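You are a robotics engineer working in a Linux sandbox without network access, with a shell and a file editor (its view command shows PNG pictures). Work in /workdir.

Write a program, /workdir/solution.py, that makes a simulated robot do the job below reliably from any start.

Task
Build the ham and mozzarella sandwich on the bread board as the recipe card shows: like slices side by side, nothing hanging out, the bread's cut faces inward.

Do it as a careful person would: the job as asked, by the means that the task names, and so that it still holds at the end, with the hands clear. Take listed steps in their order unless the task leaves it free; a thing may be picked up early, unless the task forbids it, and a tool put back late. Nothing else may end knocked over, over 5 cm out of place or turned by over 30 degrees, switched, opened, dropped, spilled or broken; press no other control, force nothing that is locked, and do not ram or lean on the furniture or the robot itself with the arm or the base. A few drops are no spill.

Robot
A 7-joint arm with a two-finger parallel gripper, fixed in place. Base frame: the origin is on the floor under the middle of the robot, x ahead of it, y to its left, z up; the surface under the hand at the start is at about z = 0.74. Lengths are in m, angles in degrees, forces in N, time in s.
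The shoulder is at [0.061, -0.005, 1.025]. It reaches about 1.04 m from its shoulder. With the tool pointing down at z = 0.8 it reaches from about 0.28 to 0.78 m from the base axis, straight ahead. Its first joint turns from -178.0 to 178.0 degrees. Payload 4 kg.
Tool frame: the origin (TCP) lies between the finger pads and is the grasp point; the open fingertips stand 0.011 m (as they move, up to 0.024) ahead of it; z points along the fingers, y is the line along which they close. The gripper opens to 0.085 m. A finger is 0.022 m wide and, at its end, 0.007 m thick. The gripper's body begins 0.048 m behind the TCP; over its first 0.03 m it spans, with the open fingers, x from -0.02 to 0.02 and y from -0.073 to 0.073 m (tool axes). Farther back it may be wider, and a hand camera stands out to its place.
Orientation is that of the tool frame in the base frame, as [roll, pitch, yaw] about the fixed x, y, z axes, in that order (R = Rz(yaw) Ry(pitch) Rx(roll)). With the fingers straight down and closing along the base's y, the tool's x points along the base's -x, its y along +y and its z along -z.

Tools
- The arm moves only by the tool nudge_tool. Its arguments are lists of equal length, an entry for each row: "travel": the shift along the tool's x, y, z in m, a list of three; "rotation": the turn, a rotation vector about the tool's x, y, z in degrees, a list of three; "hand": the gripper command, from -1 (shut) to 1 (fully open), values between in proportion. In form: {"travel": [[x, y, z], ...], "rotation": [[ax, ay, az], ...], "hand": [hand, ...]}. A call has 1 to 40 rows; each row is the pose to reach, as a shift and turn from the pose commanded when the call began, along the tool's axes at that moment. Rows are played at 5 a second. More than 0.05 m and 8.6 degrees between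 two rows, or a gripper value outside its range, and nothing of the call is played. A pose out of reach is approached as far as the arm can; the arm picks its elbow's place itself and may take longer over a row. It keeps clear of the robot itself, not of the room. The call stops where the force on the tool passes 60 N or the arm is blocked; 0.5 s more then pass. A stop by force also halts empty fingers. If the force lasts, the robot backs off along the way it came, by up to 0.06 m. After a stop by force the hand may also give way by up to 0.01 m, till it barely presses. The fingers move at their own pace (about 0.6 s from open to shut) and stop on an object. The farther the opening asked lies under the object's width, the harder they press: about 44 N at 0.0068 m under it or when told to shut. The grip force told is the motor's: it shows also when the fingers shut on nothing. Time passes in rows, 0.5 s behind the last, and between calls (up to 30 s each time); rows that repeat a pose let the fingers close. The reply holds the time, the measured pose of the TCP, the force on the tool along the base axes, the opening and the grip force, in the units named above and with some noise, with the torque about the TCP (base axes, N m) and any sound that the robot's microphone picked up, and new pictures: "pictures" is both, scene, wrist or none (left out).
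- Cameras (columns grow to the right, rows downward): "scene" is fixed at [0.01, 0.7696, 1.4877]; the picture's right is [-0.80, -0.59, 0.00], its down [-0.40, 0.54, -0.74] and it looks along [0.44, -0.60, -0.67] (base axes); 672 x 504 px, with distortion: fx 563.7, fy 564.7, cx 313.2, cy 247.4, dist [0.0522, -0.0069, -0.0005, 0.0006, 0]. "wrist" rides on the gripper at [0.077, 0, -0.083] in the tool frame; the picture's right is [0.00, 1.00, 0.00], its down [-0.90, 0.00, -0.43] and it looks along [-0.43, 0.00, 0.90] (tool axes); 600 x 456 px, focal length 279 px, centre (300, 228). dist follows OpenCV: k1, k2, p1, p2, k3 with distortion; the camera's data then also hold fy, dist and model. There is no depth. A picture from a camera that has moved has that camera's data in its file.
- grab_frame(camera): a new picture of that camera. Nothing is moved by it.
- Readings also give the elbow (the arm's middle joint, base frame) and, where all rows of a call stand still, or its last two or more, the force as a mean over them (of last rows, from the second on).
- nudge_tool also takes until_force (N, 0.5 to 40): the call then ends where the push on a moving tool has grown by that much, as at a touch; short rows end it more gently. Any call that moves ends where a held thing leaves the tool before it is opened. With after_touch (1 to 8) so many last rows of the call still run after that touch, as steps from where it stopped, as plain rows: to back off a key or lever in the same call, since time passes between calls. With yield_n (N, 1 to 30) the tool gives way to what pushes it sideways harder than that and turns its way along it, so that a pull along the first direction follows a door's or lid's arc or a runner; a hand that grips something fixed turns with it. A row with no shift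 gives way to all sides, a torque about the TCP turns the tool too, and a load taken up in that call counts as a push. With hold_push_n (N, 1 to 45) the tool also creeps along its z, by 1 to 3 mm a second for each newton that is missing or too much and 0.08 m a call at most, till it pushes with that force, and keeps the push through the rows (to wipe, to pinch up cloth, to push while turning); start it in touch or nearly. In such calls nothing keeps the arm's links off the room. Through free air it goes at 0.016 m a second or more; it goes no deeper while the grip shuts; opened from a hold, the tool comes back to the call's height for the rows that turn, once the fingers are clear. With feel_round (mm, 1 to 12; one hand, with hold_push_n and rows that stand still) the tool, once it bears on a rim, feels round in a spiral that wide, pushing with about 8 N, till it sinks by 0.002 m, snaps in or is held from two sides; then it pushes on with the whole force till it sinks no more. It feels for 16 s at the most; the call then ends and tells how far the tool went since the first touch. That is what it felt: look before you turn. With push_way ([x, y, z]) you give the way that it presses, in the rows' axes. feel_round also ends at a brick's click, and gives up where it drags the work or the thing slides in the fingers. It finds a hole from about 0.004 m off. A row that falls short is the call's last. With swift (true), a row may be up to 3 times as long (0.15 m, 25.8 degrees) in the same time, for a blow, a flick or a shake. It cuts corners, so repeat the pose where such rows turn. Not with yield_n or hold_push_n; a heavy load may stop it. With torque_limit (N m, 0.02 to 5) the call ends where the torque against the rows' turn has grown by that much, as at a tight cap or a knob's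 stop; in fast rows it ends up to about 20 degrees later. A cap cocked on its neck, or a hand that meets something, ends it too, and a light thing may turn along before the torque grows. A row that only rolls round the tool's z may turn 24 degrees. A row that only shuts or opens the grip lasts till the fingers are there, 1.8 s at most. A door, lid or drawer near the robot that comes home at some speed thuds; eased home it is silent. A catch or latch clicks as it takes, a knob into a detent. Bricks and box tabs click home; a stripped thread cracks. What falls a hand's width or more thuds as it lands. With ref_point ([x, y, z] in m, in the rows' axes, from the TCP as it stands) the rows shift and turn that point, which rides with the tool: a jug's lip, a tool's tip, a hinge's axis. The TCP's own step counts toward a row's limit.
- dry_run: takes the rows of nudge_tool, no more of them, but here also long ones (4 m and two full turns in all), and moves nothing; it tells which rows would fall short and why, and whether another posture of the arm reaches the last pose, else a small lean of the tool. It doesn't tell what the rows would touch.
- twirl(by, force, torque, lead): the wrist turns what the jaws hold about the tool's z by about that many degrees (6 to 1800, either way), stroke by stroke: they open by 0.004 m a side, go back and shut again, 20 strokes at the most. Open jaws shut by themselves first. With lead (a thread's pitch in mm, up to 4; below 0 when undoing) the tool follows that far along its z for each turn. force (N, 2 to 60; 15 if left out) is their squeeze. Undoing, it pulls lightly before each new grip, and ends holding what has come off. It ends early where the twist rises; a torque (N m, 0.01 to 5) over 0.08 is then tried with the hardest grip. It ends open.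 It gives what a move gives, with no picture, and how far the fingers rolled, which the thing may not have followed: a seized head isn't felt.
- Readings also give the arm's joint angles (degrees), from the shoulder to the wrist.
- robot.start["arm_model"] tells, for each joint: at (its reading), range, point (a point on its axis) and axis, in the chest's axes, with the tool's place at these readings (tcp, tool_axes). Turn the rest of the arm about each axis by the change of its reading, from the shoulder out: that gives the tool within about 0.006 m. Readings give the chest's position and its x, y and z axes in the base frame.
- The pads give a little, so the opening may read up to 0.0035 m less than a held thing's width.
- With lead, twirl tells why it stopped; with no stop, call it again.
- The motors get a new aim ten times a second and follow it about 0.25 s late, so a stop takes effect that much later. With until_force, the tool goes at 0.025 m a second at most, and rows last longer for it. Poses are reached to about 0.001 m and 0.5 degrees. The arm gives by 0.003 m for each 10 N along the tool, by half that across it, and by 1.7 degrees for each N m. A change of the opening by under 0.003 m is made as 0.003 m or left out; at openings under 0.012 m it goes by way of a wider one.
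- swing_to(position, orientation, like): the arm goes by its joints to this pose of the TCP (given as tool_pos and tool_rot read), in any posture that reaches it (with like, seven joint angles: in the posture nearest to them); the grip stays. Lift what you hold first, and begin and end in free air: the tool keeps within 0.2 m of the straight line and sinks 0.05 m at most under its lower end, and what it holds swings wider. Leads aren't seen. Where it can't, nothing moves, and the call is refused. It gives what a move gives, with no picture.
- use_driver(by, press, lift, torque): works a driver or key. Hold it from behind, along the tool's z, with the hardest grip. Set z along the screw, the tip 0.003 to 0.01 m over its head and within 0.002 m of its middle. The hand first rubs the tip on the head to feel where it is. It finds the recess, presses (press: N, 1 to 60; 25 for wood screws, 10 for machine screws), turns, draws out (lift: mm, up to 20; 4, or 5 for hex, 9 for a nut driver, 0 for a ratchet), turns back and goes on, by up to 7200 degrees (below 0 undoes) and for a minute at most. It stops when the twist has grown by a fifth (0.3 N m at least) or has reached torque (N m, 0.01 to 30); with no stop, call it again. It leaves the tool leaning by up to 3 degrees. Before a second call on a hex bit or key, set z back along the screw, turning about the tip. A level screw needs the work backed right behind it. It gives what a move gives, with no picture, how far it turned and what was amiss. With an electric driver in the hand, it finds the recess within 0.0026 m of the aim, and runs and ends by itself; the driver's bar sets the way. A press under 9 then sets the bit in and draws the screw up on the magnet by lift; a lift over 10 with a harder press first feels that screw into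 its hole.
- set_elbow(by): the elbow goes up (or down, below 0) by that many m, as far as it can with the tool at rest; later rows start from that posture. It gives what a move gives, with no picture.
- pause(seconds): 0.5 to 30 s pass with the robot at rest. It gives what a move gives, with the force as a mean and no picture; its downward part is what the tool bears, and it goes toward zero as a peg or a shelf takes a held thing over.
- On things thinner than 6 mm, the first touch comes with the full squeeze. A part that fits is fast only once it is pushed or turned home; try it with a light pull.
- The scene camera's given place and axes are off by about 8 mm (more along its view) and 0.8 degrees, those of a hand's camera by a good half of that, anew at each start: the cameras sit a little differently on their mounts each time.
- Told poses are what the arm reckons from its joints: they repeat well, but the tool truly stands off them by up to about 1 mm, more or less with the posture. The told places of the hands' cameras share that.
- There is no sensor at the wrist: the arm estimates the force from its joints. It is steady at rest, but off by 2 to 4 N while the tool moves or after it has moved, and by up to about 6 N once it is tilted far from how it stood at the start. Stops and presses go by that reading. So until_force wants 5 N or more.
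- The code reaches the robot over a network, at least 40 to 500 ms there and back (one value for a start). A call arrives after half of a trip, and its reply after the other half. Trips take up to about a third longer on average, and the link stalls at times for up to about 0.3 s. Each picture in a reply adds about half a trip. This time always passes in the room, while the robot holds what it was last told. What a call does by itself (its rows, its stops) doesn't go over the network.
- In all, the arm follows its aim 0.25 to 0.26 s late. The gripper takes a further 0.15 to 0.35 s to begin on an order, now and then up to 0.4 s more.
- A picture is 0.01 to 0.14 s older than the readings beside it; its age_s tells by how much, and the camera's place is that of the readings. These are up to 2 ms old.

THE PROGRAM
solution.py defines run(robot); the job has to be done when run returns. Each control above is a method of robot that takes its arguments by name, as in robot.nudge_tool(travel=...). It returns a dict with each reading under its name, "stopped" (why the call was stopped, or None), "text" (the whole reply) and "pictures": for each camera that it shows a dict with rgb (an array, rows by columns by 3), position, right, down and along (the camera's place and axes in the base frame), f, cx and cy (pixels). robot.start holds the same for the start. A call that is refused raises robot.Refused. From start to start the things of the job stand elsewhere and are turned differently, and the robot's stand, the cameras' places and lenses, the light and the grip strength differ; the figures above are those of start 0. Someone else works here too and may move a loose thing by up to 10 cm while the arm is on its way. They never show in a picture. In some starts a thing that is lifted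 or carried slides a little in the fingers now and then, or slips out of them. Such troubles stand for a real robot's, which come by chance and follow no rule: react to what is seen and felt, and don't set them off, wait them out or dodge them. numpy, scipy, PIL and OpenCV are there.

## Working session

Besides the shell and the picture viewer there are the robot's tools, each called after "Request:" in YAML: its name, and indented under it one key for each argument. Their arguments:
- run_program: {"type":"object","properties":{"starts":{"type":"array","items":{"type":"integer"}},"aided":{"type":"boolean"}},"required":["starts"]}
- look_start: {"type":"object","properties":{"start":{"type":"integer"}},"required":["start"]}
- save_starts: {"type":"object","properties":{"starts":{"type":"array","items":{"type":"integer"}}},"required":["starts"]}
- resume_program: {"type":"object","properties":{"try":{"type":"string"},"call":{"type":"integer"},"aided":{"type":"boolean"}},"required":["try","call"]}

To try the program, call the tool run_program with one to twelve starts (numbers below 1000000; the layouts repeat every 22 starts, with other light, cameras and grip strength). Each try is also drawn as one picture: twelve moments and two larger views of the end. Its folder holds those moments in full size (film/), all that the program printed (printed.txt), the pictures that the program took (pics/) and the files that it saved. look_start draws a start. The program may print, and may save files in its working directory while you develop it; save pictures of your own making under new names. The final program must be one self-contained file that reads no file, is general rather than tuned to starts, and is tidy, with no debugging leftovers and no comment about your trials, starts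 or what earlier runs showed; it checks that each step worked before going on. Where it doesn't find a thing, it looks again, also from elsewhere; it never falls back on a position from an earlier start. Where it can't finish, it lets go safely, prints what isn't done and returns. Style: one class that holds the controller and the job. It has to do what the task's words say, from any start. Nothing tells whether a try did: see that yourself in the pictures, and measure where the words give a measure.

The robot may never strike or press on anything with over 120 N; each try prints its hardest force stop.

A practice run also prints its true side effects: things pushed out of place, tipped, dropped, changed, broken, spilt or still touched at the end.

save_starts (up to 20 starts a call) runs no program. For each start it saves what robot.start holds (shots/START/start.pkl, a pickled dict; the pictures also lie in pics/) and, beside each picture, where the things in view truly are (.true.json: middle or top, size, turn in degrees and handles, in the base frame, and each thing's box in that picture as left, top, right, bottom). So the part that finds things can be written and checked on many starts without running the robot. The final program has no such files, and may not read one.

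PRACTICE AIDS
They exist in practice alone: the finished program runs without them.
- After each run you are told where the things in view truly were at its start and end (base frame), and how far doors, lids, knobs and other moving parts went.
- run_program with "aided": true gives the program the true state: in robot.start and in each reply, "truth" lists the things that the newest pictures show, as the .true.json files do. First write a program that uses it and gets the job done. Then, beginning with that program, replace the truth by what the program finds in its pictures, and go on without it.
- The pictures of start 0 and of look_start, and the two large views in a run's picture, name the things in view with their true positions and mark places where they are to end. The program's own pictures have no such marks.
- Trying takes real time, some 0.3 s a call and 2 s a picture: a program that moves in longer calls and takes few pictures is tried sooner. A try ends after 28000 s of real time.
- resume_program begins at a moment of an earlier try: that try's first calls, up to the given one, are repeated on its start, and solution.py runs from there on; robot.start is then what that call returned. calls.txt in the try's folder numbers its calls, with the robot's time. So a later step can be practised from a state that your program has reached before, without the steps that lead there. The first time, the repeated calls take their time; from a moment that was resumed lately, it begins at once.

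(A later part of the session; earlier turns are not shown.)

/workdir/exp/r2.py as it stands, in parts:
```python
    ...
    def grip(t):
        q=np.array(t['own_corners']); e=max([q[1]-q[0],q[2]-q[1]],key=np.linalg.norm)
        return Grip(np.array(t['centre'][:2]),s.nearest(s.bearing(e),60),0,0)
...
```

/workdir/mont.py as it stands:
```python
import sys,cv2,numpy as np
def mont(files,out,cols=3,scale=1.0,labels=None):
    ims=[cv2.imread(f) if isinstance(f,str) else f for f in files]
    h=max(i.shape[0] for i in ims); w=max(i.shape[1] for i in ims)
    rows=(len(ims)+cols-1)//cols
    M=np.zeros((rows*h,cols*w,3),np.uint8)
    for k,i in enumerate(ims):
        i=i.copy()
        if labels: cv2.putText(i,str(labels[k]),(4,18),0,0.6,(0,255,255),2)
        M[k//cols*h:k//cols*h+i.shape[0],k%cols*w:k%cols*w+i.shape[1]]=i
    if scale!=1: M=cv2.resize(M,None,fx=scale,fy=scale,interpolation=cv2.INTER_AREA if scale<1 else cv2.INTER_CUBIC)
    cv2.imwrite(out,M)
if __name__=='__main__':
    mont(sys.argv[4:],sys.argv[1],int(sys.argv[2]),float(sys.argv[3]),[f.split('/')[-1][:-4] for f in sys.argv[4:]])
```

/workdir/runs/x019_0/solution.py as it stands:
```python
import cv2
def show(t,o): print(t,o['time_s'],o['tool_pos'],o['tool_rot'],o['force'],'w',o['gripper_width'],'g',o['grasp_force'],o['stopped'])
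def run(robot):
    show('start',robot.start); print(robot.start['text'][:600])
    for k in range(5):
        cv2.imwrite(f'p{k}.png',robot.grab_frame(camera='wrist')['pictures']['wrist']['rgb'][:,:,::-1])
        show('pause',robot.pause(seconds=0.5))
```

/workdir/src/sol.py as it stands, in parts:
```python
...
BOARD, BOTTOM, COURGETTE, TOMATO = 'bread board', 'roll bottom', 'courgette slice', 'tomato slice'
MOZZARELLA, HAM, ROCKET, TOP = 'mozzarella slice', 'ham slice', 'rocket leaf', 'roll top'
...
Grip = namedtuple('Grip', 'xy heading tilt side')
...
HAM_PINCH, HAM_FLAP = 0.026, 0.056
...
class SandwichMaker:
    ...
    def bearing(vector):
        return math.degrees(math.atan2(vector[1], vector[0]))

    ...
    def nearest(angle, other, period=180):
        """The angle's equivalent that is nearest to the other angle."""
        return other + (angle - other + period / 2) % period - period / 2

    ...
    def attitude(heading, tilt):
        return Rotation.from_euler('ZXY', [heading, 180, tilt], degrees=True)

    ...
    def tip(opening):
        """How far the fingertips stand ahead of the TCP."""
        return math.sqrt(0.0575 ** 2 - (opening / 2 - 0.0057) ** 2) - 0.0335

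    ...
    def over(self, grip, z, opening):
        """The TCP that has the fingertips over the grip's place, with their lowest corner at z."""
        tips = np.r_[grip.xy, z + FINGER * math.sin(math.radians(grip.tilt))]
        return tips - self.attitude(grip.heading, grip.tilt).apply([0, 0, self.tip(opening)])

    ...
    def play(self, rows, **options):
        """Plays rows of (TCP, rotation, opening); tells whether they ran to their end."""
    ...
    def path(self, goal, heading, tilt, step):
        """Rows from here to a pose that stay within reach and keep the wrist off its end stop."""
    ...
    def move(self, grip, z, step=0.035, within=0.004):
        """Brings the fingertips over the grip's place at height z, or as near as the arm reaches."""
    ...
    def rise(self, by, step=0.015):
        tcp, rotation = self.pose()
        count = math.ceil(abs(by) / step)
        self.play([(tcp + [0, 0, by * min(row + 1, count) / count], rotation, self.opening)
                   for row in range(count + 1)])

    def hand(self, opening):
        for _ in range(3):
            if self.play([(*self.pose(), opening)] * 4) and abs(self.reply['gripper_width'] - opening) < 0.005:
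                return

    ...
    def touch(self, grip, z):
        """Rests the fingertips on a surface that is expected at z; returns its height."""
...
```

Request:
run_program:
  starts: [13,15,3,9,12,1,6,5]
  aided: true

```text
start 13: the program ran to its end; ended at 144 s after 106 calls; force stops 0; side effects: none; picture: runs/033_start13/film.png
truly, at the start (base frame, m): roll bottom middle [0.409, 0.464, 0.753], turned -92.0 degrees; courgette slice middle [0.579, 0.457, 0.747], turned -92.0 degrees; tomato slice middle [0.398, -0.086, 0.748], turned -47.0 degrees; tomato slice middle [0.386, -0.193, 0.748], turned 3.0 degrees; mozzarella slice middle [0.47, -0.094, 0.749]; mozzarella slice middle [0.458, -0.201, 0.749]; ham slice middle [0.547, -0.103, 0.745], its own corners [[0.523, -0.068, 0.745], [0.516, -0.131, 0.745], [0.571, -0.138, 0.745], [0.579, -0.074, 0.745]], 100% lying open; ham slice middle [0.535, -0.21, 0.745], its own corners [[0.51, -0.175, 0.745], [0.504, -0.239, 0.745], [0.558, -0.245, 0.745], [0.566, -0.181, 0.745]], 100% lying open; rocket leaf middle [0.616, -0.111, 0.745], its own corners [[0.606, -0.085, 0.745], [0.601, -0.134, 0.745], [0.627, -0.137, 0.745], [0.632, -0.088, 0.745]], 100% lying open; rocket leaf middle [0.604, -0.218, 0.745], its own corners [[0.594, -0.192, 0.746], [0.589, -0.241, 0.746], [0.614, -0.244, 0.746], [0.62, -0.195, 0.746]], 100% lying open; roll top middle [0.494, 0.46, 0.756], turned -92.0 degrees; bread board middle [0.509, 0.17, 0.748], turned 159.0 degrees; blue platter middle [0.504, -0.152, 0.745], turned -97.0 degrees; recipe card middle [0.818, 0.142, 0.873], turned -97.0 degrees
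truly, at the end (base frame, m): courgette slice middle [0.579, 0.457, 0.747], turned -92.0 degrees; tomato slice middle [0.399, -0.087, 0.748], turned -46.0 degrees; tomato slice middle [0.387, -0.195, 0.748], turned 4.0 degrees; mozzarella slice middle [0.471, -0.095, 0.749]; mozzarella slice middle [0.46, -0.203, 0.749]; ham slice middle [0.548, -0.104, 0.745], its own corners [[0.524, -0.069, 0.745], [0.517, -0.132, 0.745], [0.572, -0.139, 0.745], [0.579, -0.074, 0.745]], 100% lying open; ham slice middle [0.536, -0.211, 0.745], its own corners [[0.512, -0.176, 0.745], [0.506, -0.24, 0.745], [0.56, -0.246, 0.745], [0.568, -0.182, 0.745]], 100% lying open; rocket leaf middle [0.619, -0.109, 0.749], its own corners [[0.61, -0.083, 0.749], [0.607, -0.132, 0.748], [0.628, -0.134, 0.747], [0.632, -0.085, 0.748]], 100% lying open; rocket leaf middle [0.602, -0.219, 0.749], its own corners [[0.592, -0.193, 0.749], [0.588, -0.242, 0.748], [0.611, -0.244, 0.749], [0.616, -0.195, 0.748]], 100% lying open; roll top middle [0.494, 0.46, 0.756], turned -92.0 degrees; bread board middle [0.509, 0.17, 0.748], turned 159.0 degrees; blue platter middle [0.505, -0.153, 0.745], turned -96.0 degrees; recipe card middle [0.818, 0.142, 0.873], turned -97.0 degrees

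start 15: the program ran to its end; ended at 155 s after 103 calls; force stops 0; side effects: none; picture: runs/033_start15/film.png
truly, at the start (base frame, m): roll bottom middle [0.474, 0.444, 0.753], turned -86.0 degrees; courgette slice middle [0.644, 0.455, 0.747], turned -86.0 degrees; tomato slice middle [0.452, -0.162, 0.748], turned -36.0 degrees; tomato slice middle [0.46, -0.27, 0.748], turned 14.0 degrees; mozzarella slice middle [0.524, -0.156, 0.749]; mozzarella slice middle [0.533, -0.264, 0.749]; ham slice middle [0.602, -0.151, 0.745], its own corners [[0.572, -0.121, 0.745], [0.577, -0.185, 0.745], [0.632, -0.181, 0.745], [0.627, -0.116, 0.745]], 100% lying open; ham slice middle [0.61, -0.258, 0.745], its own corners [[0.579, -0.228, 0.745], [0.585, -0.292, 0.745], [0.64, -0.288, 0.745], [0.635, -0.224, 0.745]], 100% lying open; rocket leaf middle [0.671, -0.145, 0.745], its own corners [[0.657, -0.122, 0.745], [0.661, -0.171, 0.745], [0.686, -0.169, 0.745], [0.683, -0.12, 0.745]], 100% lying open; rocket leaf middle [0.68, -0.253, 0.745], its own corners [[0.665, -0.229, 0.746], [0.669, -0.278, 0.746], [0.694, -0.276, 0.746], [0.691, -0.227, 0.746]], 100% lying open; roll top middle [0.559, 0.45, 0.756], turned -86.0 degrees; bread board middle [0.523, 0.117, 0.748], turned -173.0 degrees; blue platter middle [0.569, -0.207, 0.745], turned -86.0 degrees
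truly, at the end (base frame, m): roll bottom middle [0.474, 0.444, 0.753], turned -86.0 degrees; courgette slice middle [0.644, 0.455, 0.747], turned -86.0 degrees; tomato slice middle [0.452, -0.162, 0.748], turned -36.0 degrees; tomato slice middle [0.46, -0.27, 0.748], turned 14.0 degrees; mozzarella slice middle [0.524, -0.156, 0.749]; mozzarella slice middle [0.533, -0.264, 0.749]; ham slice middle [0.602, -0.151, 0.745], its own corners [[0.572, -0.121, 0.745], [0.577, -0.185, 0.745], [0.632, -0.181, 0.745], [0.627, -0.116, 0.745]], 100% lying open; ham slice middle [0.61, -0.258, 0.745], its own corners [[0.579, -0.228, 0.745], [0.585, -0.292, 0.745], [0.639, -0.288, 0.745], [0.635, -0.224, 0.745]], 100% lying open; rocket leaf middle [0.673, -0.145, 0.749], its own corners [[0.66, -0.122, 0.748], [0.664, -0.17, 0.747], [0.687, -0.169, 0.747], [0.683, -0.12, 0.748]], 100% lying open; rocket leaf middle [0.68, -0.254, 0.749], its own corners [[0.666, -0.23, 0.749], [0.671, -0.279, 0.748], [0.694, -0.277, 0.748], [0.69, -0.228, 0.749]], 100% lying open; roll top middle [0.559, 0.45, 0.756], turned -86.0 degrees; bread board middle [0.523, 0.117, 0.748], turned -173.0 degrees; blue platter middle [0.569, -0.207, 0.745], turned -86.0 degrees

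start 3: the program ran to its end; ended at 157 s after 100 calls; force stops 0; side effects: none; picture: runs/033_start3/film.png
truly, at the start (base frame, m): roll bottom middle [0.374, 0.597, 0.753], turned -77.0 degrees; courgette slice middle [0.539, 0.636, 0.747], turned -77.0 degrees; tomato slice middle [0.425, 0.019, 0.748], turned -43.0 degrees; tomato slice middle [0.419, -0.088, 0.748], turned 7.0 degrees; mozzarella slice middle [0.497, 0.015, 0.749]; mozzarella slice middle [0.492, -0.093, 0.749]; ham slice middle [0.575, 0.01, 0.745], its own corners [[0.549, 0.044, 0.745], [0.546, -0.02, 0.745], [0.601, -0.024, 0.745], [0.605, 0.041, 0.745]], 100% lying open; ham slice middle [0.569, -0.097, 0.745], its own corners [[0.542, -0.063, 0.745], [0.539, -0.127, 0.745], [0.594, -0.131, 0.745], [0.599, -0.067, 0.745]], 100% lying open; rocket leaf middle [0.645, 0.006, 0.745], its own corners [[0.634, 0.031, 0.745], [0.631, -0.017, 0.745], [0.657, -0.019, 0.745], [0.66, 0.03, 0.745]], 100% lying open; rocket leaf middle [0.639, -0.102, 0.745], its own corners [[0.627, -0.076, 0.746], [0.624, -0.125, 0.746], [0.65, -0.127, 0.746], [0.653, -0.078, 0.746]], 100% lying open; roll top middle [0.457, 0.616, 0.756], turned -77.0 degrees; bread board middle [0.51, 0.222, 0.748], turned -172.0 degrees; blue platter middle [0.535, -0.041, 0.745], turned -93.0 degrees
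truly, at the end (base frame, m): roll bottom middle [0.374, 0.597, 0.753], turned -77.0 degrees; courgette slice middle [0.539, 0.636, 0.747], turned -77.0 degrees; tomato slice middle [0.426, 0.019, 0.748], turned -43.0 degrees; tomato slice middle [0.419, -0.088, 0.748], turned 7.0 degrees; mozzarella slice middle [0.497, 0.015, 0.749]; mozzarella slice middle [0.492, -0.093, 0.749]; ham slice middle [0.575, 0.01, 0.745], its own corners [[0.549, 0.044, 0.745], [0.546, -0.02, 0.745], [0.601, -0.024, 0.745], [0.605, 0.041, 0.745]], 100% lying open; ham slice middle [0.569, -0.097, 0.745], its own corners [[0.543, -0.063, 0.745], [0.54, -0.127, 0.745], [0.594, -0.131, 0.745], [0.599, -0.066, 0.745]], 100% lying open; rocket leaf middle [0.647, 0.006, 0.748], its own corners [[0.635, 0.031, 0.748], [0.636, -0.018, 0.747], [0.66, -0.018, 0.746], [0.658, 0.032, 0.748]], 100% lying open; rocket leaf middle [0.641, -0.101, 0.75], its own corners [[0.629, -0.076, 0.749], [0.63, -0.125, 0.749], [0.651, -0.125, 0.749], [0.652, -0.076, 0.749]], 100% lying open; roll top middle [0.457, 0.616, 0.756], turned -77.0 degrees; bread board middle [0.51, 0.222, 0.748], turned -172.0 degrees; blue platter middle [0.535, -0.041, 0.745], turned -93.0 degrees

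start 9: the program ran to its end; ended at 156 s after 103 calls; force stops 0; side effects: none; picture: runs/033_start9/film.png
truly, at the start (base frame, m): roll bottom middle [0.447, 0.534, 0.753], turned -81.0 degrees; courgette slice middle [0.614, 0.561, 0.747], turned -81.0 degrees; tomato slice middle [0.406, 0.008, 0.748], turned -46.0 degrees; tomato slice middle [0.395, -0.1, 0.748], turned 4.0 degrees; mozzarella slice middle [0.478, 0.001, 0.749]; mozzarella slice middle [0.468, -0.107, 0.749]; ham slice middle [0.555, -0.007, 0.745], its own corners [[0.531, 0.027, 0.745], [0.525, -0.036, 0.745], [0.58, -0.042, 0.745], [0.586, 0.022, 0.745]], 100% lying open; ham slice middle [0.544, -0.115, 0.745], its own corners [[0.52, -0.079, 0.745], [0.514, -0.144, 0.745], [0.568, -0.149, 0.745], [0.576, -0.085, 0.745]], 100% lying open; rocket leaf middle [0.625, -0.014, 0.745], its own corners [[0.614, 0.011, 0.745], [0.61, -0.037, 0.745], [0.635, -0.04, 0.745], [0.64, 0.009, 0.745]], 100% lying open; rocket leaf middle [0.614, -0.122, 0.745], its own corners [[0.603, -0.096, 0.746], [0.599, -0.145, 0.746], [0.624, -0.147, 0.746], [0.63, -0.098, 0.746]], 100% lying open; roll top middle [0.531, 0.548, 0.756], turned -81.0 degrees; bread board middle [0.541, 0.249, 0.748], turned 164.0 degrees
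truly, at the end (base frame, m): courgette slice middle [0.614, 0.561, 0.747], turned -81.0 degrees; tomato slice middle [0.406, 0.008, 0.748], turned -46.0 degrees; tomato slice middle [0.395, -0.1, 0.748], turned 4.0 degrees; mozzarella slice middle [0.478, 0.001, 0.749]; mozzarella slice middle [0.468, -0.107, 0.749]; ham slice middle [0.555, -0.007, 0.745], its own corners [[0.531, 0.027, 0.745], [0.525, -0.036, 0.745], [0.58, -0.042, 0.745], [0.586, 0.022, 0.745]], 100% lying open; ham slice middle [0.544, -0.115, 0.745], its own corners [[0.52, -0.079, 0.745], [0.514, -0.144, 0.745], [0.568, -0.149, 0.745], [0.576, -0.085, 0.745]], 100% lying open; rocket leaf middle [0.624, -0.014, 0.75], its own corners [[0.616, 0.012, 0.749], [0.612, -0.037, 0.748], [0.633, -0.039, 0.748], [0.637, 0.01, 0.748]], 100% lying open; rocket leaf middle [0.616, -0.121, 0.75], its own corners [[0.604, -0.096, 0.749], [0.604, -0.145, 0.749], [0.626, -0.145, 0.749], [0.628, -0.096, 0.749]], 100% lying open; roll top middle [0.531, 0.548, 0.756], turned -81.0 degrees; bread board middle [0.541, 0.249, 0.748], turned 164.0 degrees; blue platter middle [0.513, -0.057, 0.745], turned -96.0 degrees

start 12: the program ran to its end; ended at 156 s after 103 calls; force stops 0; side effects: none; picture: runs/033_start12/film.png
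truly, at the start (base frame, m): roll bottom middle [0.369, 0.488, 0.753], turned -90.0 degrees; courgette slice middle [0.539, 0.488, 0.747], turned -90.0 degrees; tomato slice middle [0.426, -0.1, 0.748], turned -37.0 degrees; tomato slice middle [0.431, -0.208, 0.748], turned 13.0 degrees; mozzarella slice middle [0.498, -0.096, 0.749]; mozzarella slice middle [0.503, -0.205, 0.749]; ham slice middle [0.576, -0.093, 0.745], its own corners [[0.547, -0.062, 0.745], [0.55, -0.126, 0.745], [0.605, -0.124, 0.745], [0.602, -0.059, 0.745]], 100% lying open; ham slice middle [0.58, -0.201, 0.745], its own corners [[0.551, -0.17, 0.745], [0.554, -0.234, 0.745], [0.609, -0.232, 0.745], [0.607, -0.167, 0.745]], 100% lying open; rocket leaf middle [0.646, -0.09, 0.745], its own corners [[0.632, -0.066, 0.745], [0.634, -0.115, 0.745], [0.66, -0.114, 0.745], [0.658, -0.065, 0.745]], 100% lying open; rocket leaf middle [0.65, -0.198, 0.745], its own corners [[0.636, -0.174, 0.746], [0.639, -0.223, 0.746], [0.664, -0.222, 0.746], [0.662, -0.173, 0.746]], 100% lying open; roll top middle [0.454, 0.488, 0.756], turned -90.0 degrees; bread board middle [0.505, 0.148, 0.748], turned 172.0 degrees; blue platter middle [0.541, -0.149, 0.745], turned -87.0 degrees
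truly, at the end (base frame, m): roll bottom middle [0.369, 0.488, 0.753], turned -90.0 degrees; courgette slice middle [0.539, 0.488, 0.747], turned -90.0 degrees; tomato slice middle [0.426, -0.1, 0.748], turned -37.0 degrees; tomato slice middle [0.431, -0.208, 0.748], turned 13.0 degrees; mozzarella slice middle [0.498, -0.096, 0.749]; mozzarella slice middle [0.503, -0.205, 0.749]; ham slice middle [0.575, -0.093, 0.745], its own corners [[0.546, -0.062, 0.745], [0.549, -0.126, 0.745], [0.605, -0.124, 0.745], [0.602, -0.059, 0.745]], 100% lying open; ham slice middle [0.58, -0.201, 0.745], its own corners [[0.551, -0.17, 0.745], [0.554, -0.234, 0.745], [0.609, -0.232, 0.745], [0.607, -0.167, 0.745]], 100% lying open; rocket leaf middle [0.649, -0.087, 0.749], its own corners [[0.637, -0.063, 0.748], [0.639, -0.112, 0.748], [0.661, -0.112, 0.747], [0.659, -0.062, 0.748]], 100% lying open; rocket leaf middle [0.65, -0.196, 0.751], its own corners [[0.636, -0.173, 0.749], [0.643, -0.221, 0.749], [0.663, -0.219, 0.749], [0.657, -0.17, 0.75]], 100% lying open; roll top middle [0.454, 0.488, 0.756], turned -90.0 degrees; bread board middle [0.505, 0.148, 0.748], turned 172.0 degrees; blue platter middle [0.541, -0.149, 0.745], turned -87.0 degrees

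start 1: the program ran to its end; ended at 160 s after 103 calls; force stops 0; side effects: none; picture: runs/033_start1/film.png
truly, at the start (base frame, m): roll bottom middle [0.453, 0.498, 0.753], turned -69.0 degrees; courgette slice middle [0.611, 0.558, 0.747], turned -69.0 degrees; tomato slice middle [0.449, -0.052, 0.748], turned -52.0 degrees; tomato slice middle [0.426, -0.158, 0.748], turned -2.0 degrees; mozzarella slice middle [0.519, -0.067, 0.749]; mozzarella slice middle [0.497, -0.173, 0.749]; ham slice middle [0.595, -0.083, 0.745], its own corners [[0.575, -0.046, 0.745], [0.562, -0.109, 0.745], [0.616, -0.12, 0.745], [0.63, -0.057, 0.745]], 100% lying open; ham slice middle [0.573, -0.189, 0.745], its own corners [[0.552, -0.151, 0.745], [0.54, -0.214, 0.745], [0.593, -0.225, 0.745], [0.607, -0.163, 0.745]], 100% lying open; rocket leaf middle [0.664, -0.098, 0.745], its own corners [[0.656, -0.071, 0.745], [0.646, -0.119, 0.745], [0.672, -0.124, 0.745], [0.682, -0.076, 0.745]], 100% lying open; rocket leaf middle [0.642, -0.203, 0.745], its own corners [[0.634, -0.176, 0.746], [0.624, -0.224, 0.746], [0.649, -0.229, 0.746], [0.66, -0.182, 0.746]], 100% lying open; roll top middle [0.532, 0.528, 0.756], turned -69.0 degrees; bread board middle [0.575, 0.195, 0.748], turned -95.0 degrees
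truly, at the end (base frame, m): courgette slice middle [0.611, 0.558, 0.747], turned -69.0 degrees; tomato slice middle [0.449, -0.052, 0.748], turned -52.0 degrees; tomato slice middle [0.426, -0.158, 0.748], turned -2.0 degrees; mozzarella slice middle [0.519, -0.067, 0.749]; mozzarella slice middle [0.498, -0.173, 0.749]; ham slice middle [0.595, -0.083, 0.745], its own corners [[0.575, -0.046, 0.745], [0.562, -0.109, 0.745], [0.616, -0.121, 0.745], [0.63, -0.057, 0.745]], 100% lying open; ham slice middle [0.573, -0.189, 0.745], its own corners [[0.552, -0.151, 0.745], [0.54, -0.214, 0.745], [0.593, -0.225, 0.745], [0.607, -0.163, 0.745]], 100% lying open; rocket leaf middle [0.663, -0.095, 0.749], its own corners [[0.657, -0.069, 0.748], [0.649, -0.117, 0.748], [0.67, -0.122, 0.747], [0.678, -0.073, 0.748]], 100% lying open; rocket leaf middle [0.641, -0.202, 0.749], its own corners [[0.632, -0.175, 0.748], [0.626, -0.224, 0.748], [0.649, -0.227, 0.749], [0.656, -0.179, 0.748]], 100% lying open; bread board middle [0.575, 0.195, 0.748], turned -95.0 degrees; blue platter middle [0.548, -0.128, 0.745], turned -102.0 degrees

start 6: the program ran to its end; ended at 135 s after 103 calls; force stops 0; side effects: none; picture: runs/033_start6/film.png
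truly, at the start (base frame, m): roll bottom middle [0.523, 0.554, 0.753], turned -98.0 degrees; courgette slice middle [0.692, 0.53, 0.747], turned -98.0 degrees; tomato slice middle [0.468, -0.014, 0.748], turned -35.0 degrees; tomato slice middle [0.477, -0.122, 0.748], turned 15.0 degrees; mozzarella slice middle [0.54, -0.008, 0.749]; mozzarella slice middle [0.549, -0.116, 0.749]; ham slice middle [0.617, -0.002, 0.745], its own corners [[0.587, 0.028, 0.745], [0.593, -0.036, 0.745], [0.648, -0.032, 0.745], [0.643, 0.033, 0.745]], 100% lying open; ham slice middle [0.626, -0.11, 0.745], its own corners [[0.595, -0.079, 0.745], [0.602, -0.144, 0.745], [0.656, -0.139, 0.745], [0.652, -0.075, 0.745]], 100% lying open; rocket leaf middle [0.687, 0.004, 0.745], its own corners [[0.672, 0.027, 0.745], [0.676, -0.022, 0.745], [0.702, -0.02, 0.745], [0.698, 0.03, 0.745]], 100% lying open; rocket leaf middle [0.696, -0.104, 0.745], its own corners [[0.681, -0.08, 0.746], [0.685, -0.129, 0.746], [0.711, -0.127, 0.746], [0.707, -0.078, 0.746]], 100% lying open; roll top middle [0.607, 0.542, 0.756], turned -98.0 degrees; bread board middle [0.617, 0.224, 0.748], turned 165.0 degrees; blue platter middle [0.585, -0.059, 0.745], turned -85.0 degrees
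truly, at the end (base frame, m): roll bottom middle [0.523, 0.554, 0.753], turned -98.0 degrees; courgette slice middle [0.692, 0.53, 0.747], turned -98.0 degrees; tomato slice middle [0.468, -0.014, 0.748], turned -35.0 degrees; tomato slice middle [0.477, -0.122, 0.748], turned 15.0 degrees; mozzarella slice middle [0.54, -0.008, 0.749]; mozzarella slice middle [0.549, -0.116, 0.749]; ham slice middle [0.617, -0.002, 0.745], its own corners [[0.587, 0.028, 0.745], [0.593, -0.036, 0.745], [0.648, -0.032, 0.745], [0.643, 0.033, 0.745]], 100% lying open; ham slice middle [0.626, -0.11, 0.745], its own corners [[0.595, -0.08, 0.745], [0.602, -0.144, 0.745], [0.656, -0.139, 0.745], [0.652, -0.075, 0.745]], 100% lying open; rocket leaf middle [0.688, 0.006, 0.748], its own corners [[0.673, 0.028, 0.748], [0.68, -0.02, 0.747], [0.703, -0.017, 0.746], [0.696, 0.032, 0.748]], 100% lying open; rocket leaf middle [0.694, -0.102, 0.75], its own corners [[0.678, -0.08, 0.749], [0.689, -0.128, 0.749], [0.71, -0.124, 0.749], [0.701, -0.075, 0.749]], 100% lying open; roll top middle [0.607, 0.542, 0.756], turned -98.0 degrees; bread board middle [0.617, 0.224, 0.748], turned 165.0 degrees; blue platter middle [0.585, -0.059, 0.745], turned -85.0 degrees; recipe card middle [0.917, 0.256, 0.873], turned -92.0 degrees

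start 5: the program ran to its end; ended at 140 s after 102 calls; force stops 0; side effects: none; picture: runs/033_start5/film.png
truly, at the start (base frame, m): roll bottom middle [0.493, 0.551, 0.753], turned -84.0 degrees; courgette slice middle [0.662, 0.569, 0.747], turned -84.0 degrees; tomato slice middle [0.452, -0.063, 0.748], turned -34.0 degrees; tomato slice middle [0.464, -0.17, 0.748], turned 16.0 degrees; mozzarella slice middle [0.524, -0.055, 0.749]; mozzarella slice middle [0.536, -0.162, 0.749]; ham slice middle [0.601, -0.046, 0.745], its own corners [[0.57, -0.018, 0.745], [0.577, -0.081, 0.745], [0.632, -0.076, 0.745], [0.626, -0.011, 0.745]], 100% lying open; ham slice middle [0.613, -0.154, 0.745], its own corners [[0.581, -0.124, 0.745], [0.589, -0.188, 0.745], [0.644, -0.182, 0.745], [0.637, -0.118, 0.745]], 100% lying open; rocket leaf middle [0.671, -0.039, 0.745], its own corners [[0.655, -0.016, 0.745], [0.661, -0.064, 0.745], [0.686, -0.062, 0.745], [0.681, -0.013, 0.745]], 100% lying open; rocket leaf middle [0.683, -0.146, 0.745], its own corners [[0.667, -0.123, 0.746], [0.672, -0.171, 0.746], [0.698, -0.169, 0.746], [0.693, -0.12, 0.746]], 100% lying open; roll top middle [0.578, 0.56, 0.756], turned -84.0 degrees; bread board middle [0.549, 0.232, 0.748], turned -95.0 degrees; blue platter middle [0.57, -0.104, 0.745], turned -84.0 degrees
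truly, at the end (base frame, m): roll bottom middle [0.493, 0.551, 0.753], turned -84.0 degrees; courgette slice middle [0.662, 0.569, 0.747], turned -84.0 degrees; tomato slice middle [0.452, -0.063, 0.748], turned -34.0 degrees; tomato slice middle [0.464, -0.17, 0.748], turned 16.0 degrees; mozzarella slice middle [0.524, -0.055, 0.749]; mozzarella slice middle [0.536, -0.162, 0.749]; ham slice middle [0.601, -0.046, 0.745], its own corners [[0.57, -0.018, 0.745], [0.577, -0.081, 0.745], [0.632, -0.076, 0.745], [0.626, -0.011, 0.745]], 100% lying open; ham slice middle [0.613, -0.154, 0.745], its own corners [[0.581, -0.124, 0.745], [0.589, -0.188, 0.745], [0.644, -0.182, 0.745], [0.637, -0.118, 0.745]], 100% lying open; rocket leaf middle [0.674, -0.037, 0.749], its own corners [[0.661, -0.014, 0.748], [0.664, -0.062, 0.747], [0.687, -0.061, 0.747], [0.684, -0.012, 0.748]], 100% lying open; rocket leaf middle [0.684, -0.146, 0.749], its own corners [[0.669, -0.122, 0.748], [0.675, -0.171, 0.748], [0.698, -0.168, 0.748], [0.693, -0.12, 0.749]], 100% lying open; roll top middle [0.578, 0.56, 0.756], turned -84.0 degrees; bread board middle [0.549, 0.232, 0.748], turned -95.0 degrees; blue platter middle [0.57, -0.104, 0.745], turned -84.0 degrees
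```

```bash
cd /workdir && cat runs/033_*/o.txt | sort -k2,3 -k1,1
```

```text
0 c-0.3 n11.5 fl-0.1 1.4s w11.2 z-0.2 z43 op0.63 z42 op0.61 laid z6 op1.00
0 c-0.3 n11.5 fl-0.6 1.7s w11.2 z-0.6 z45 op0.62 z44 op0.62 laid z5 op1.00
0 c-0.3 n11.5 fl0.1 1.1s w11.2 z0.1 z45 op0.64 z46 op0.64 laid z5 op1.00
0 c-0.3 n11.5 fl0.2 1.7s w11.3 z0.2 z44 op0.63 z44 op0.65 laid z6 op1.00
0 c-0.3 n11.5 fl0.3 1.8s w11.2 z0.3 z45 op0.66 z45 op0.70 laid z5 op1.00
0 c-0.3 n11.5 fl0.7 1.7s w11.2 z0.5 z43 op0.70 z42 op0.72 laid z5 op1.00
1 c-0.3 n11.5 fl-0.1 0.9s w11.6 z-0.1 z43 op0.63 z42 op0.63 laid z6 op1.00
1 c-0.3 n11.5 fl-0.6 1.3s w11.2 z-0.6 z43 op0.66 z42 op0.66 laid z5 op1.00
1 c-0.3 n11.5 fl0.1 1.8s w11.5 z0.2 z42 op0.64 z42 op0.64 laid z5 op1.00
1 c-0.3 n11.5 fl0.2 1.1s w11.2 z0.1 z42 op0.62 z42 op0.60 laid z5 op1.00
1 c-0.3 n11.5 fl0.2 1.7s w11.3 z0.2 z43 op0.63 z43 op0.65 laid z6 op1.00
1 c-0.3 n11.5 fl0.6 1.7s w11.2 z0.5 z43 op0.68 z42 op0.68 laid z5 op1.00
2 c-0.3 n11.5 fl-0.0 1.4s w11.6 z0.0 z43 op0.63 z42 op0.65 laid z6 op1.00
2 c-0.3 n11.5 fl-0.1 1.1s w11.6 z0.0 z43 op0.64 z41 op0.57 laid z5 op1.00
2 c-0.3 n11.5 fl-0.7 1.8s w11.2 z-0.6 z43 op0.64 z43 op0.62 laid z5 op1.00
2 c-0.3 n11.5 fl0.2 1.2s w10.5 z0.1 z43 op0.62 z43 op0.60 laid z6 op1.00
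2 c-0.3 n11.5 fl0.3 1.1s w11.3 z0.1 z43 op0.61 z42 op0.63 laid z6 op1.00
2 c-0.3 n11.5 fl0.4 1.7s w11.6 z0.6 z42 op0.68 z43 op0.68 laid z5 op1.00
0 c-0.3 n14.0 fl-0.0 1.2s w14.0 z0.1 z43 op0.65 z44 op0.68 laid z5 op1.00
0 c-0.3 n14.0 fl-0.0 1.2s w14.4 z0.3 z44 op0.68 z44 op0.68 laid z4 op1.00
0 c-0.3 n14.0 fl-0.2 1.0s w14.5 z-0.3 z44 op0.72 z45 op0.74 laid z4 op1.00
0 c-0.3 n14.0 fl0.2 1.6s w14.0 z0.2 z43 op0.74 z45 op0.76 laid z5 op1.00
1 c-0.3 n14.0 fl-0.0 1.7s w13.9 z0.2 z43 op0.70 z43 op0.70 laid z5 op1.00
1 c-0.3 n14.0 fl-0.2 0.9s w14.5 z-0.1 z43 op0.72 z42 op0.79 laid z4 op1.00
1 c-0.3 n14.0 fl0.2 1.0s w14.0 z0.3 z42 op0.68 z43 op0.68 laid z5 op1.00
1 c-0.3 n14.0 fl0.2 1.6s w14.3 z0.1 z43 op0.68 z42 op0.68 laid z5 op1.00
2 c-0.3 n14.0 fl-0.2 1.0s w14.5 z-0.2 z43 op0.70 z42 op0.79 laid z4 op1.00
2 c-0.3 n14.0 fl0.2 1.1s w14.3 z0.0 z44 op0.70 z42 op0.74 laid z5 op1.00
2 c-0.3 n14.0 fl0.3 1.5s w14.0 z0.2 z43 op0.65 z43 op0.68 laid z5 op1.00
2 c-0.3 n14.0 fl0.3 1.6s w13.9 z0.1 z43 op0.70 z42 op0.70 laid z4 op1.00
0 c-0.6 n14.0 fl-0.1 1.0s w13.9 z0.1 z42 op0.76 z43 op0.70 laid z5 op1.00
0 c-0.6 n14.0 fl-0.6 1.3s w14.4 z-0.8 z43 op0.72 z45 op0.72 laid z5 op1.00
0 c-0.6 n14.0 fl0.1 1.5s w13.6 z0.0 z43 op0.77 z44 op0.72 laid z5 op1.00
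0 c-0.6 n14.0 fl0.1 1.7s w14.0 z0.1 z44 op0.79 z44 op0.72 laid z4 op1.00
0 c-0.6 n14.0 fl0.2 1.2s w11.5 z0.2 z43 op0.63 z44 op0.63 laid z6 op1.00
0 c-0.6 n14.0 fl0.6 1.7s w9.9 z0.5 z43 op0.63 z44 op0.61 laid z6 op1.00
1 c-0.6 n14.0 fl-0.1 1.6s w13.9 z0.2 z40 op0.72 z42 op0.70 laid z5 op1.00
1 c-0.6 n14.0 fl-0.9 1.2s w14.4 z-0.8 z42 op0.79 z42 op0.74 laid z5 op1.00
1 c-0.6 n14.0 fl0.1 1.7s w13.6 z0.2 z42 op0.68 z43 op0.70 laid z6 op1.00
1 c-0.6 n14.0 fl0.2 1.5s w14.0 z0.1 z42 op0.77 z42 op0.74 laid z5 op1.00
1 c-0.6 n14.0 fl0.2 1.6s w13.3 z0.3 z42 op0.70 z42 op0.74 laid z5 op1.00
1 c-0.6 n14.0 fl0.5 1.7s w14.5 z0.6 z42 op0.74 z43 op0.74 laid z6 op1.00
2 c-0.6 n14.0 fl-0.6 1.8s w14.4 z-0.7 z41 op0.65 z43 op0.72 laid z5 op1.00
2 c-0.6 n14.0 fl0.1 1.6s w14.0 z0.0 z40 op0.77 z42 op0.74 laid z5 op1.00
2 c-0.6 n14.0 fl0.1 1.6s w14.5 z-0.2 z42 op0.72 z42 op0.70 laid z5 op1.00
2 c-0.6 n14.0 fl0.2 1.3s w13.6 z0.1 z42 op0.74 z43 op0.72 laid z6 op1.00
2 c-0.6 n14.0 fl0.3 1.5s w14.0 z0.2 z42 op0.66 z43 op0.72 laid z5 op1.00
2 c-0.6 n14.0 fl0.4 1.3s w7.6 z0.5 z41 op0.74 z42 op0.74 laid z7 op1.00
```

```bash
cd /workdir && cat > hm.py <<'E'
import sys,json,glob,numpy as np,cv2
sys.path.insert(0,'src'); from sol import *
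from mont import mont
ims=[];lb=[]
for d in sorted(sum((glob.glob(a) for a in sys.argv[1:]),[])):
    L=[json.loads(l) for l in open(d+'/log.jsonl')]
    for i,x in enumerate(L):
        if x['tag'].startswith('carry') and x['tag'].endswith('ham slice') and L[i+1]['tag'].startswith('view<carry'):
            R=Rotation.from_euler('xyz',x['tool'][1],degrees=True); tip=np.array(x['tool'][0])+R.apply([0,0,.0237])
            T=[t for t in x['truth'] if t['name']==HAM]
            if not T: continue
            t=max(T,key=lambda t:t['centre'][2]); q=R.inv().apply(np.array(t['own_corners'])-tip)*1000
            q=q[np.argsort(q[:,2])]; sg=np.sign(q[2:,1].mean()-q[:2,1].mean())
            n=[u for u in L[i+1]['truth'] if u['name']==HAM and u['centre'][2]>.78]; n=min(n,key=lambda u:np.linalg.norm(np.array(u['centre'][:2])-L[i+1]['tool'][0][:2]))
            print(d[5:],x['k'],'w%.1f'%(x['tool'][2]*1000),' '.join('(%d,%d,%d)'%tuple(np.round(v)) for v in q),'c%.0f'%((tip[2]-t['centre'][2])*1000),'->',n['lies_open'],n['centre'][2])
            ims.append(cv2.imread(f'{d}/w{x["k"]:03d}.png')[170:370,230:370]); lb.append(d[14:]+' %d'%x['k'])
mont(ims,'my/a.png',9,1,lb)
E
python3 hm.py 'runs/030_*' 'runs/031_*'
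```

```text
030_start1 60 w3.2 (23,8,-4) (-24,10,-1) (-36,-11,47) (17,2,54) c21 -> 1.0 0.798
030_start1 66 w2.8 (-25,-10,-4) (24,-8,-3) (29,9,49) (-26,5,51) c21 -> 1.0 0.799
030_start11 62 w2.9 (-23,-9,-4) (26,-8,-2) (28,16,50) (-25,11,51) c21 -> 0.99 0.798
030_start11 68 w2.9 (-23,-9,-4) (25,-9,-2) (29,13,51) (-26,7,52) c21 -> 1.0 0.799
030_start14 56 w2.7 (26,-9,-4) (-22,-10,-3) (31,9,50) (-24,4,52) c21 -> 1.0 0.798
030_start14 62 w2.7 (-24,-10,-5) (23,-10,0) (28,5,51) (-26,1,51) c21 -> 1.0 0.8
030_start16 56 w3.2 (-25,-9,-5) (22,-11,-1) (30,7,51) (-24,10,52) c21 -> 0.99 0.798
030_start16 62 w2.8 (-26,4,-7) (22,10,-1) (-28,-6,50) (27,-10,51) c20 -> 1.0 0.8
030_start5 59 w3.2 (22,7,-3) (-25,10,0) (-36,-12,48) (16,3,54) c21 -> 1.0 0.798
030_start5 67 w2.8 (-25,-10,-4) (24,-8,-2) (29,7,50) (-27,6,51) c21 -> 1.0 0.799
030_start7 57 w2.7 (23,7,-3) (-25,10,-1) (-36,-9,48) (18,3,54) c21 -> 1.0 0.798
030_start7 63 w2.7 (-26,-9,-4) (23,-9,-3) (28,3,49) (-26,2,51) c21 -> 1.0 0.8
031_start10 58 w3.2 (-25,-9,-5) (24,-8,-2) (29,6,51) (-26,3,52) c21 -> 1.0 0.798
031_start10 66 w3.2 (-25,-9,-5) (24,-9,-1) (29,3,50) (-25,-1,53) c22 -> 1.0 0.799
031_start12 67 w2.6 (25,-9,-4) (-22,-9,-1) (31,5,51) (-24,4,53) c22 -> 1.0 0.798
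031_start12 73 w2.6 (25,-11,-4) (-22,-10,-2) (31,5,51) (-23,5,52) c22 -> 1.0 0.8
031_start13 54 w2.7 (-23,-10,-5) (23,-9,-2) (32,8,50) (-23,11,52) c21 -> 1.0 0.798
031_start13 60 w2.7 (-24,-10,-6) (22,-10,-3) (30,9,49) (-25,11,51) c20 -> 1.0 0.799
031_start15 54 w2.1 (-17,-13,-3) (27,-7,8) (-31,-14,48) (15,13,55) c22 -> 1.0 0.799
031_start15 60 w2.4 (28,-6,-3) (-20,-13,-3) (26,2,51) (-28,-5,51) c21 -> 1.0 0.799
031_start3 54 w2.9 (-21,-12,-3) (27,-5,-3) (-29,6,50) (26,4,51) c21 -> 1.0 0.798
031_start3 60 w2.9 (25,9,-5) (-22,9,-2) (-33,-7,49) (23,-4,54) c21 -> 1.0 0.799
031_start6 56 w2.4 (23,-12,6) (-30,-9,7) (-29,9,43) (24,5,45) c18 -> 0.86 0.801
031_start6 65 w2.4 (-26,6,-6) (19,10,0) (-27,-8,50) (28,-2,51) c20 -> 1.0 0.788
031_start8 58 w2.5 (-16,-14,-4) (28,-9,-3) (-25,-12,49) (27,3,51) c20 -> 0.99 0.798
031_start8 64 w2.9 (24,8,-6) (-24,9,-2) (-33,-5,49) (23,1,53) c21 -> 1.0 0.799
031_start9 54 w2.5 (-26,8,-6) (23,4,0) (-28,-7,50) (26,-12,51) c21 -> 1.0 0.798
031_start9 60 w2.8 (-29,-7,-4) (22,-8,-3) (28,7,50) (-26,7,53) c22 -> 1.0 0.798
```

View /workdir/my/a.png

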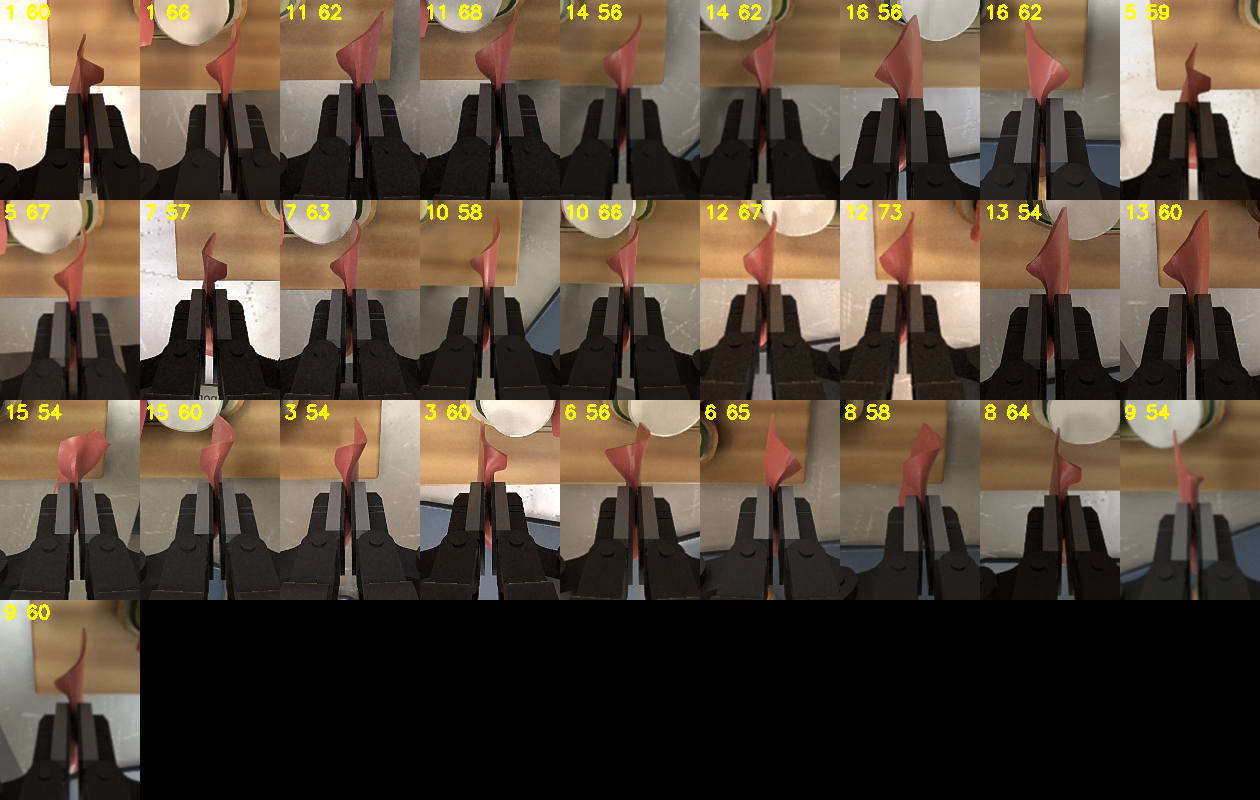

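```bash
cd /workdir
cat > exp/h1.py <<'E'


CASES=[(.0045,.019),(.010,.026),(.010,.019),(.014,.026),(.014,.019)]
def run(robot):
    s=SandwichMaker(robot); k=[0]
    hams=[t for t in robot.start['truth'] if t['name']==HAM]
    board=np.array([t for t in robot.start['truth'] if t['name']==BOARD][0]['centre'][:2])
    seed=int(hams[0]['centre'][0]*1000)
    def truth(xy):
        o=robot.grab_frame(camera='wrist'); cv2.imwrite('w%03d.png'%k[0],o['pictures']['wrist']['rgb'][:,:,::-1]); k[0]+=1
        return min((t for t in o['truth'] if t['name']==HAM),key=lambda t:np.hypot(*(t['centre'][:2]-xy)))
    home = s.attitude(90, 0).as_euler('xyz', degrees=True).tolist()
    s.reply = robot.swing_to(position=[0.52, 0, 1.04], orientation=home, like=[0, 25, 0, 85, 0, 70, 90])
    for i,t in enumerate(hams):
        for rep in range(2):
            H,depth=CASES[(seed+2*i+rep)%len(CASES)]
            q=np.array(t['own_corners']); e=min([q[1]-q[0],q[2]-q[1]],key=lambda e:abs(e[0]))
            h=s.nearest(s.bearing(e)+90,0); side=1-2*rep; base=.756 if rep else .744
            g=Grip(np.array(t['centre'][:2])+side*depth*s.way(h-90),h,0,side)
            s.opening=.028; s.move(g,.80,step=.045); s.move(g,base+.012,within=.001)
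            floor=s.touch(g,base); s.rise(-.0025); s.hand(0); w=s.reply['gripper_width']
            if w<.0012:
                print(rep,H,depth,'nopinch',file=open('o.txt','a')); s.hand(.028); s.rise(.04); break
            s.move(g,.83,step=.015); a=truth(g.xy); zs=np.sort(.83-np.array(a['own_corners'])[:,2])*1000
            seat=board+[.045-.09*i,0]; grip=Grip(seat+side*HAM_PINCH*s.way(-90),0,0,side); floor=.756
            way, rotation = grip.side * s.way(grip.heading - 90), s.attitude(grip.heading, grip.tilt)
            end = grip.xy - 0.0075 * way
            def row(along, height, opening=0.0):
                return s.over(grip._replace(xy=end + along * way), floor + height, opening), rotation, opening
            s.move(grip._replace(xy=end - 0.042 * way), .83, step=0.03)
            s.move(grip._replace(xy=end - 0.042 * way), floor + HAM_FLAP + 0.005, step=0.03, within=0.0007)
            s.play([row(-0.042 * left, max(0.008 + 0.046 * left,H)) for left in np.linspace(1, 0, 11)])
            s.play([row(0, H)])
            s.play([row(opening / 3, H, opening) for opening in np.repeat([0.014, 0.028], 3)])
            s.hand(0.028); s.rise(.04); s.hand(.06); t=truth(seat)
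            print(rep,H,depth,'w%.1f'%(w*1000),np.round(zs),'-> op',t['lies_open'],'z%.0f'%((t['centre'][2]-.756)*1000),'out %.1f'%((t['centre'][:2]-seat)@way*1000),'corners',np.round(np.sort((np.array(t['own_corners'])[:,:2]-seat)@way*1000)),file=open('o.txt','a'))
            if t['lies_open']<.9: break
    s.rise(.05)
E
cat src/sol.py exp/h1.py > solution.py
```

```text
(no output)
```

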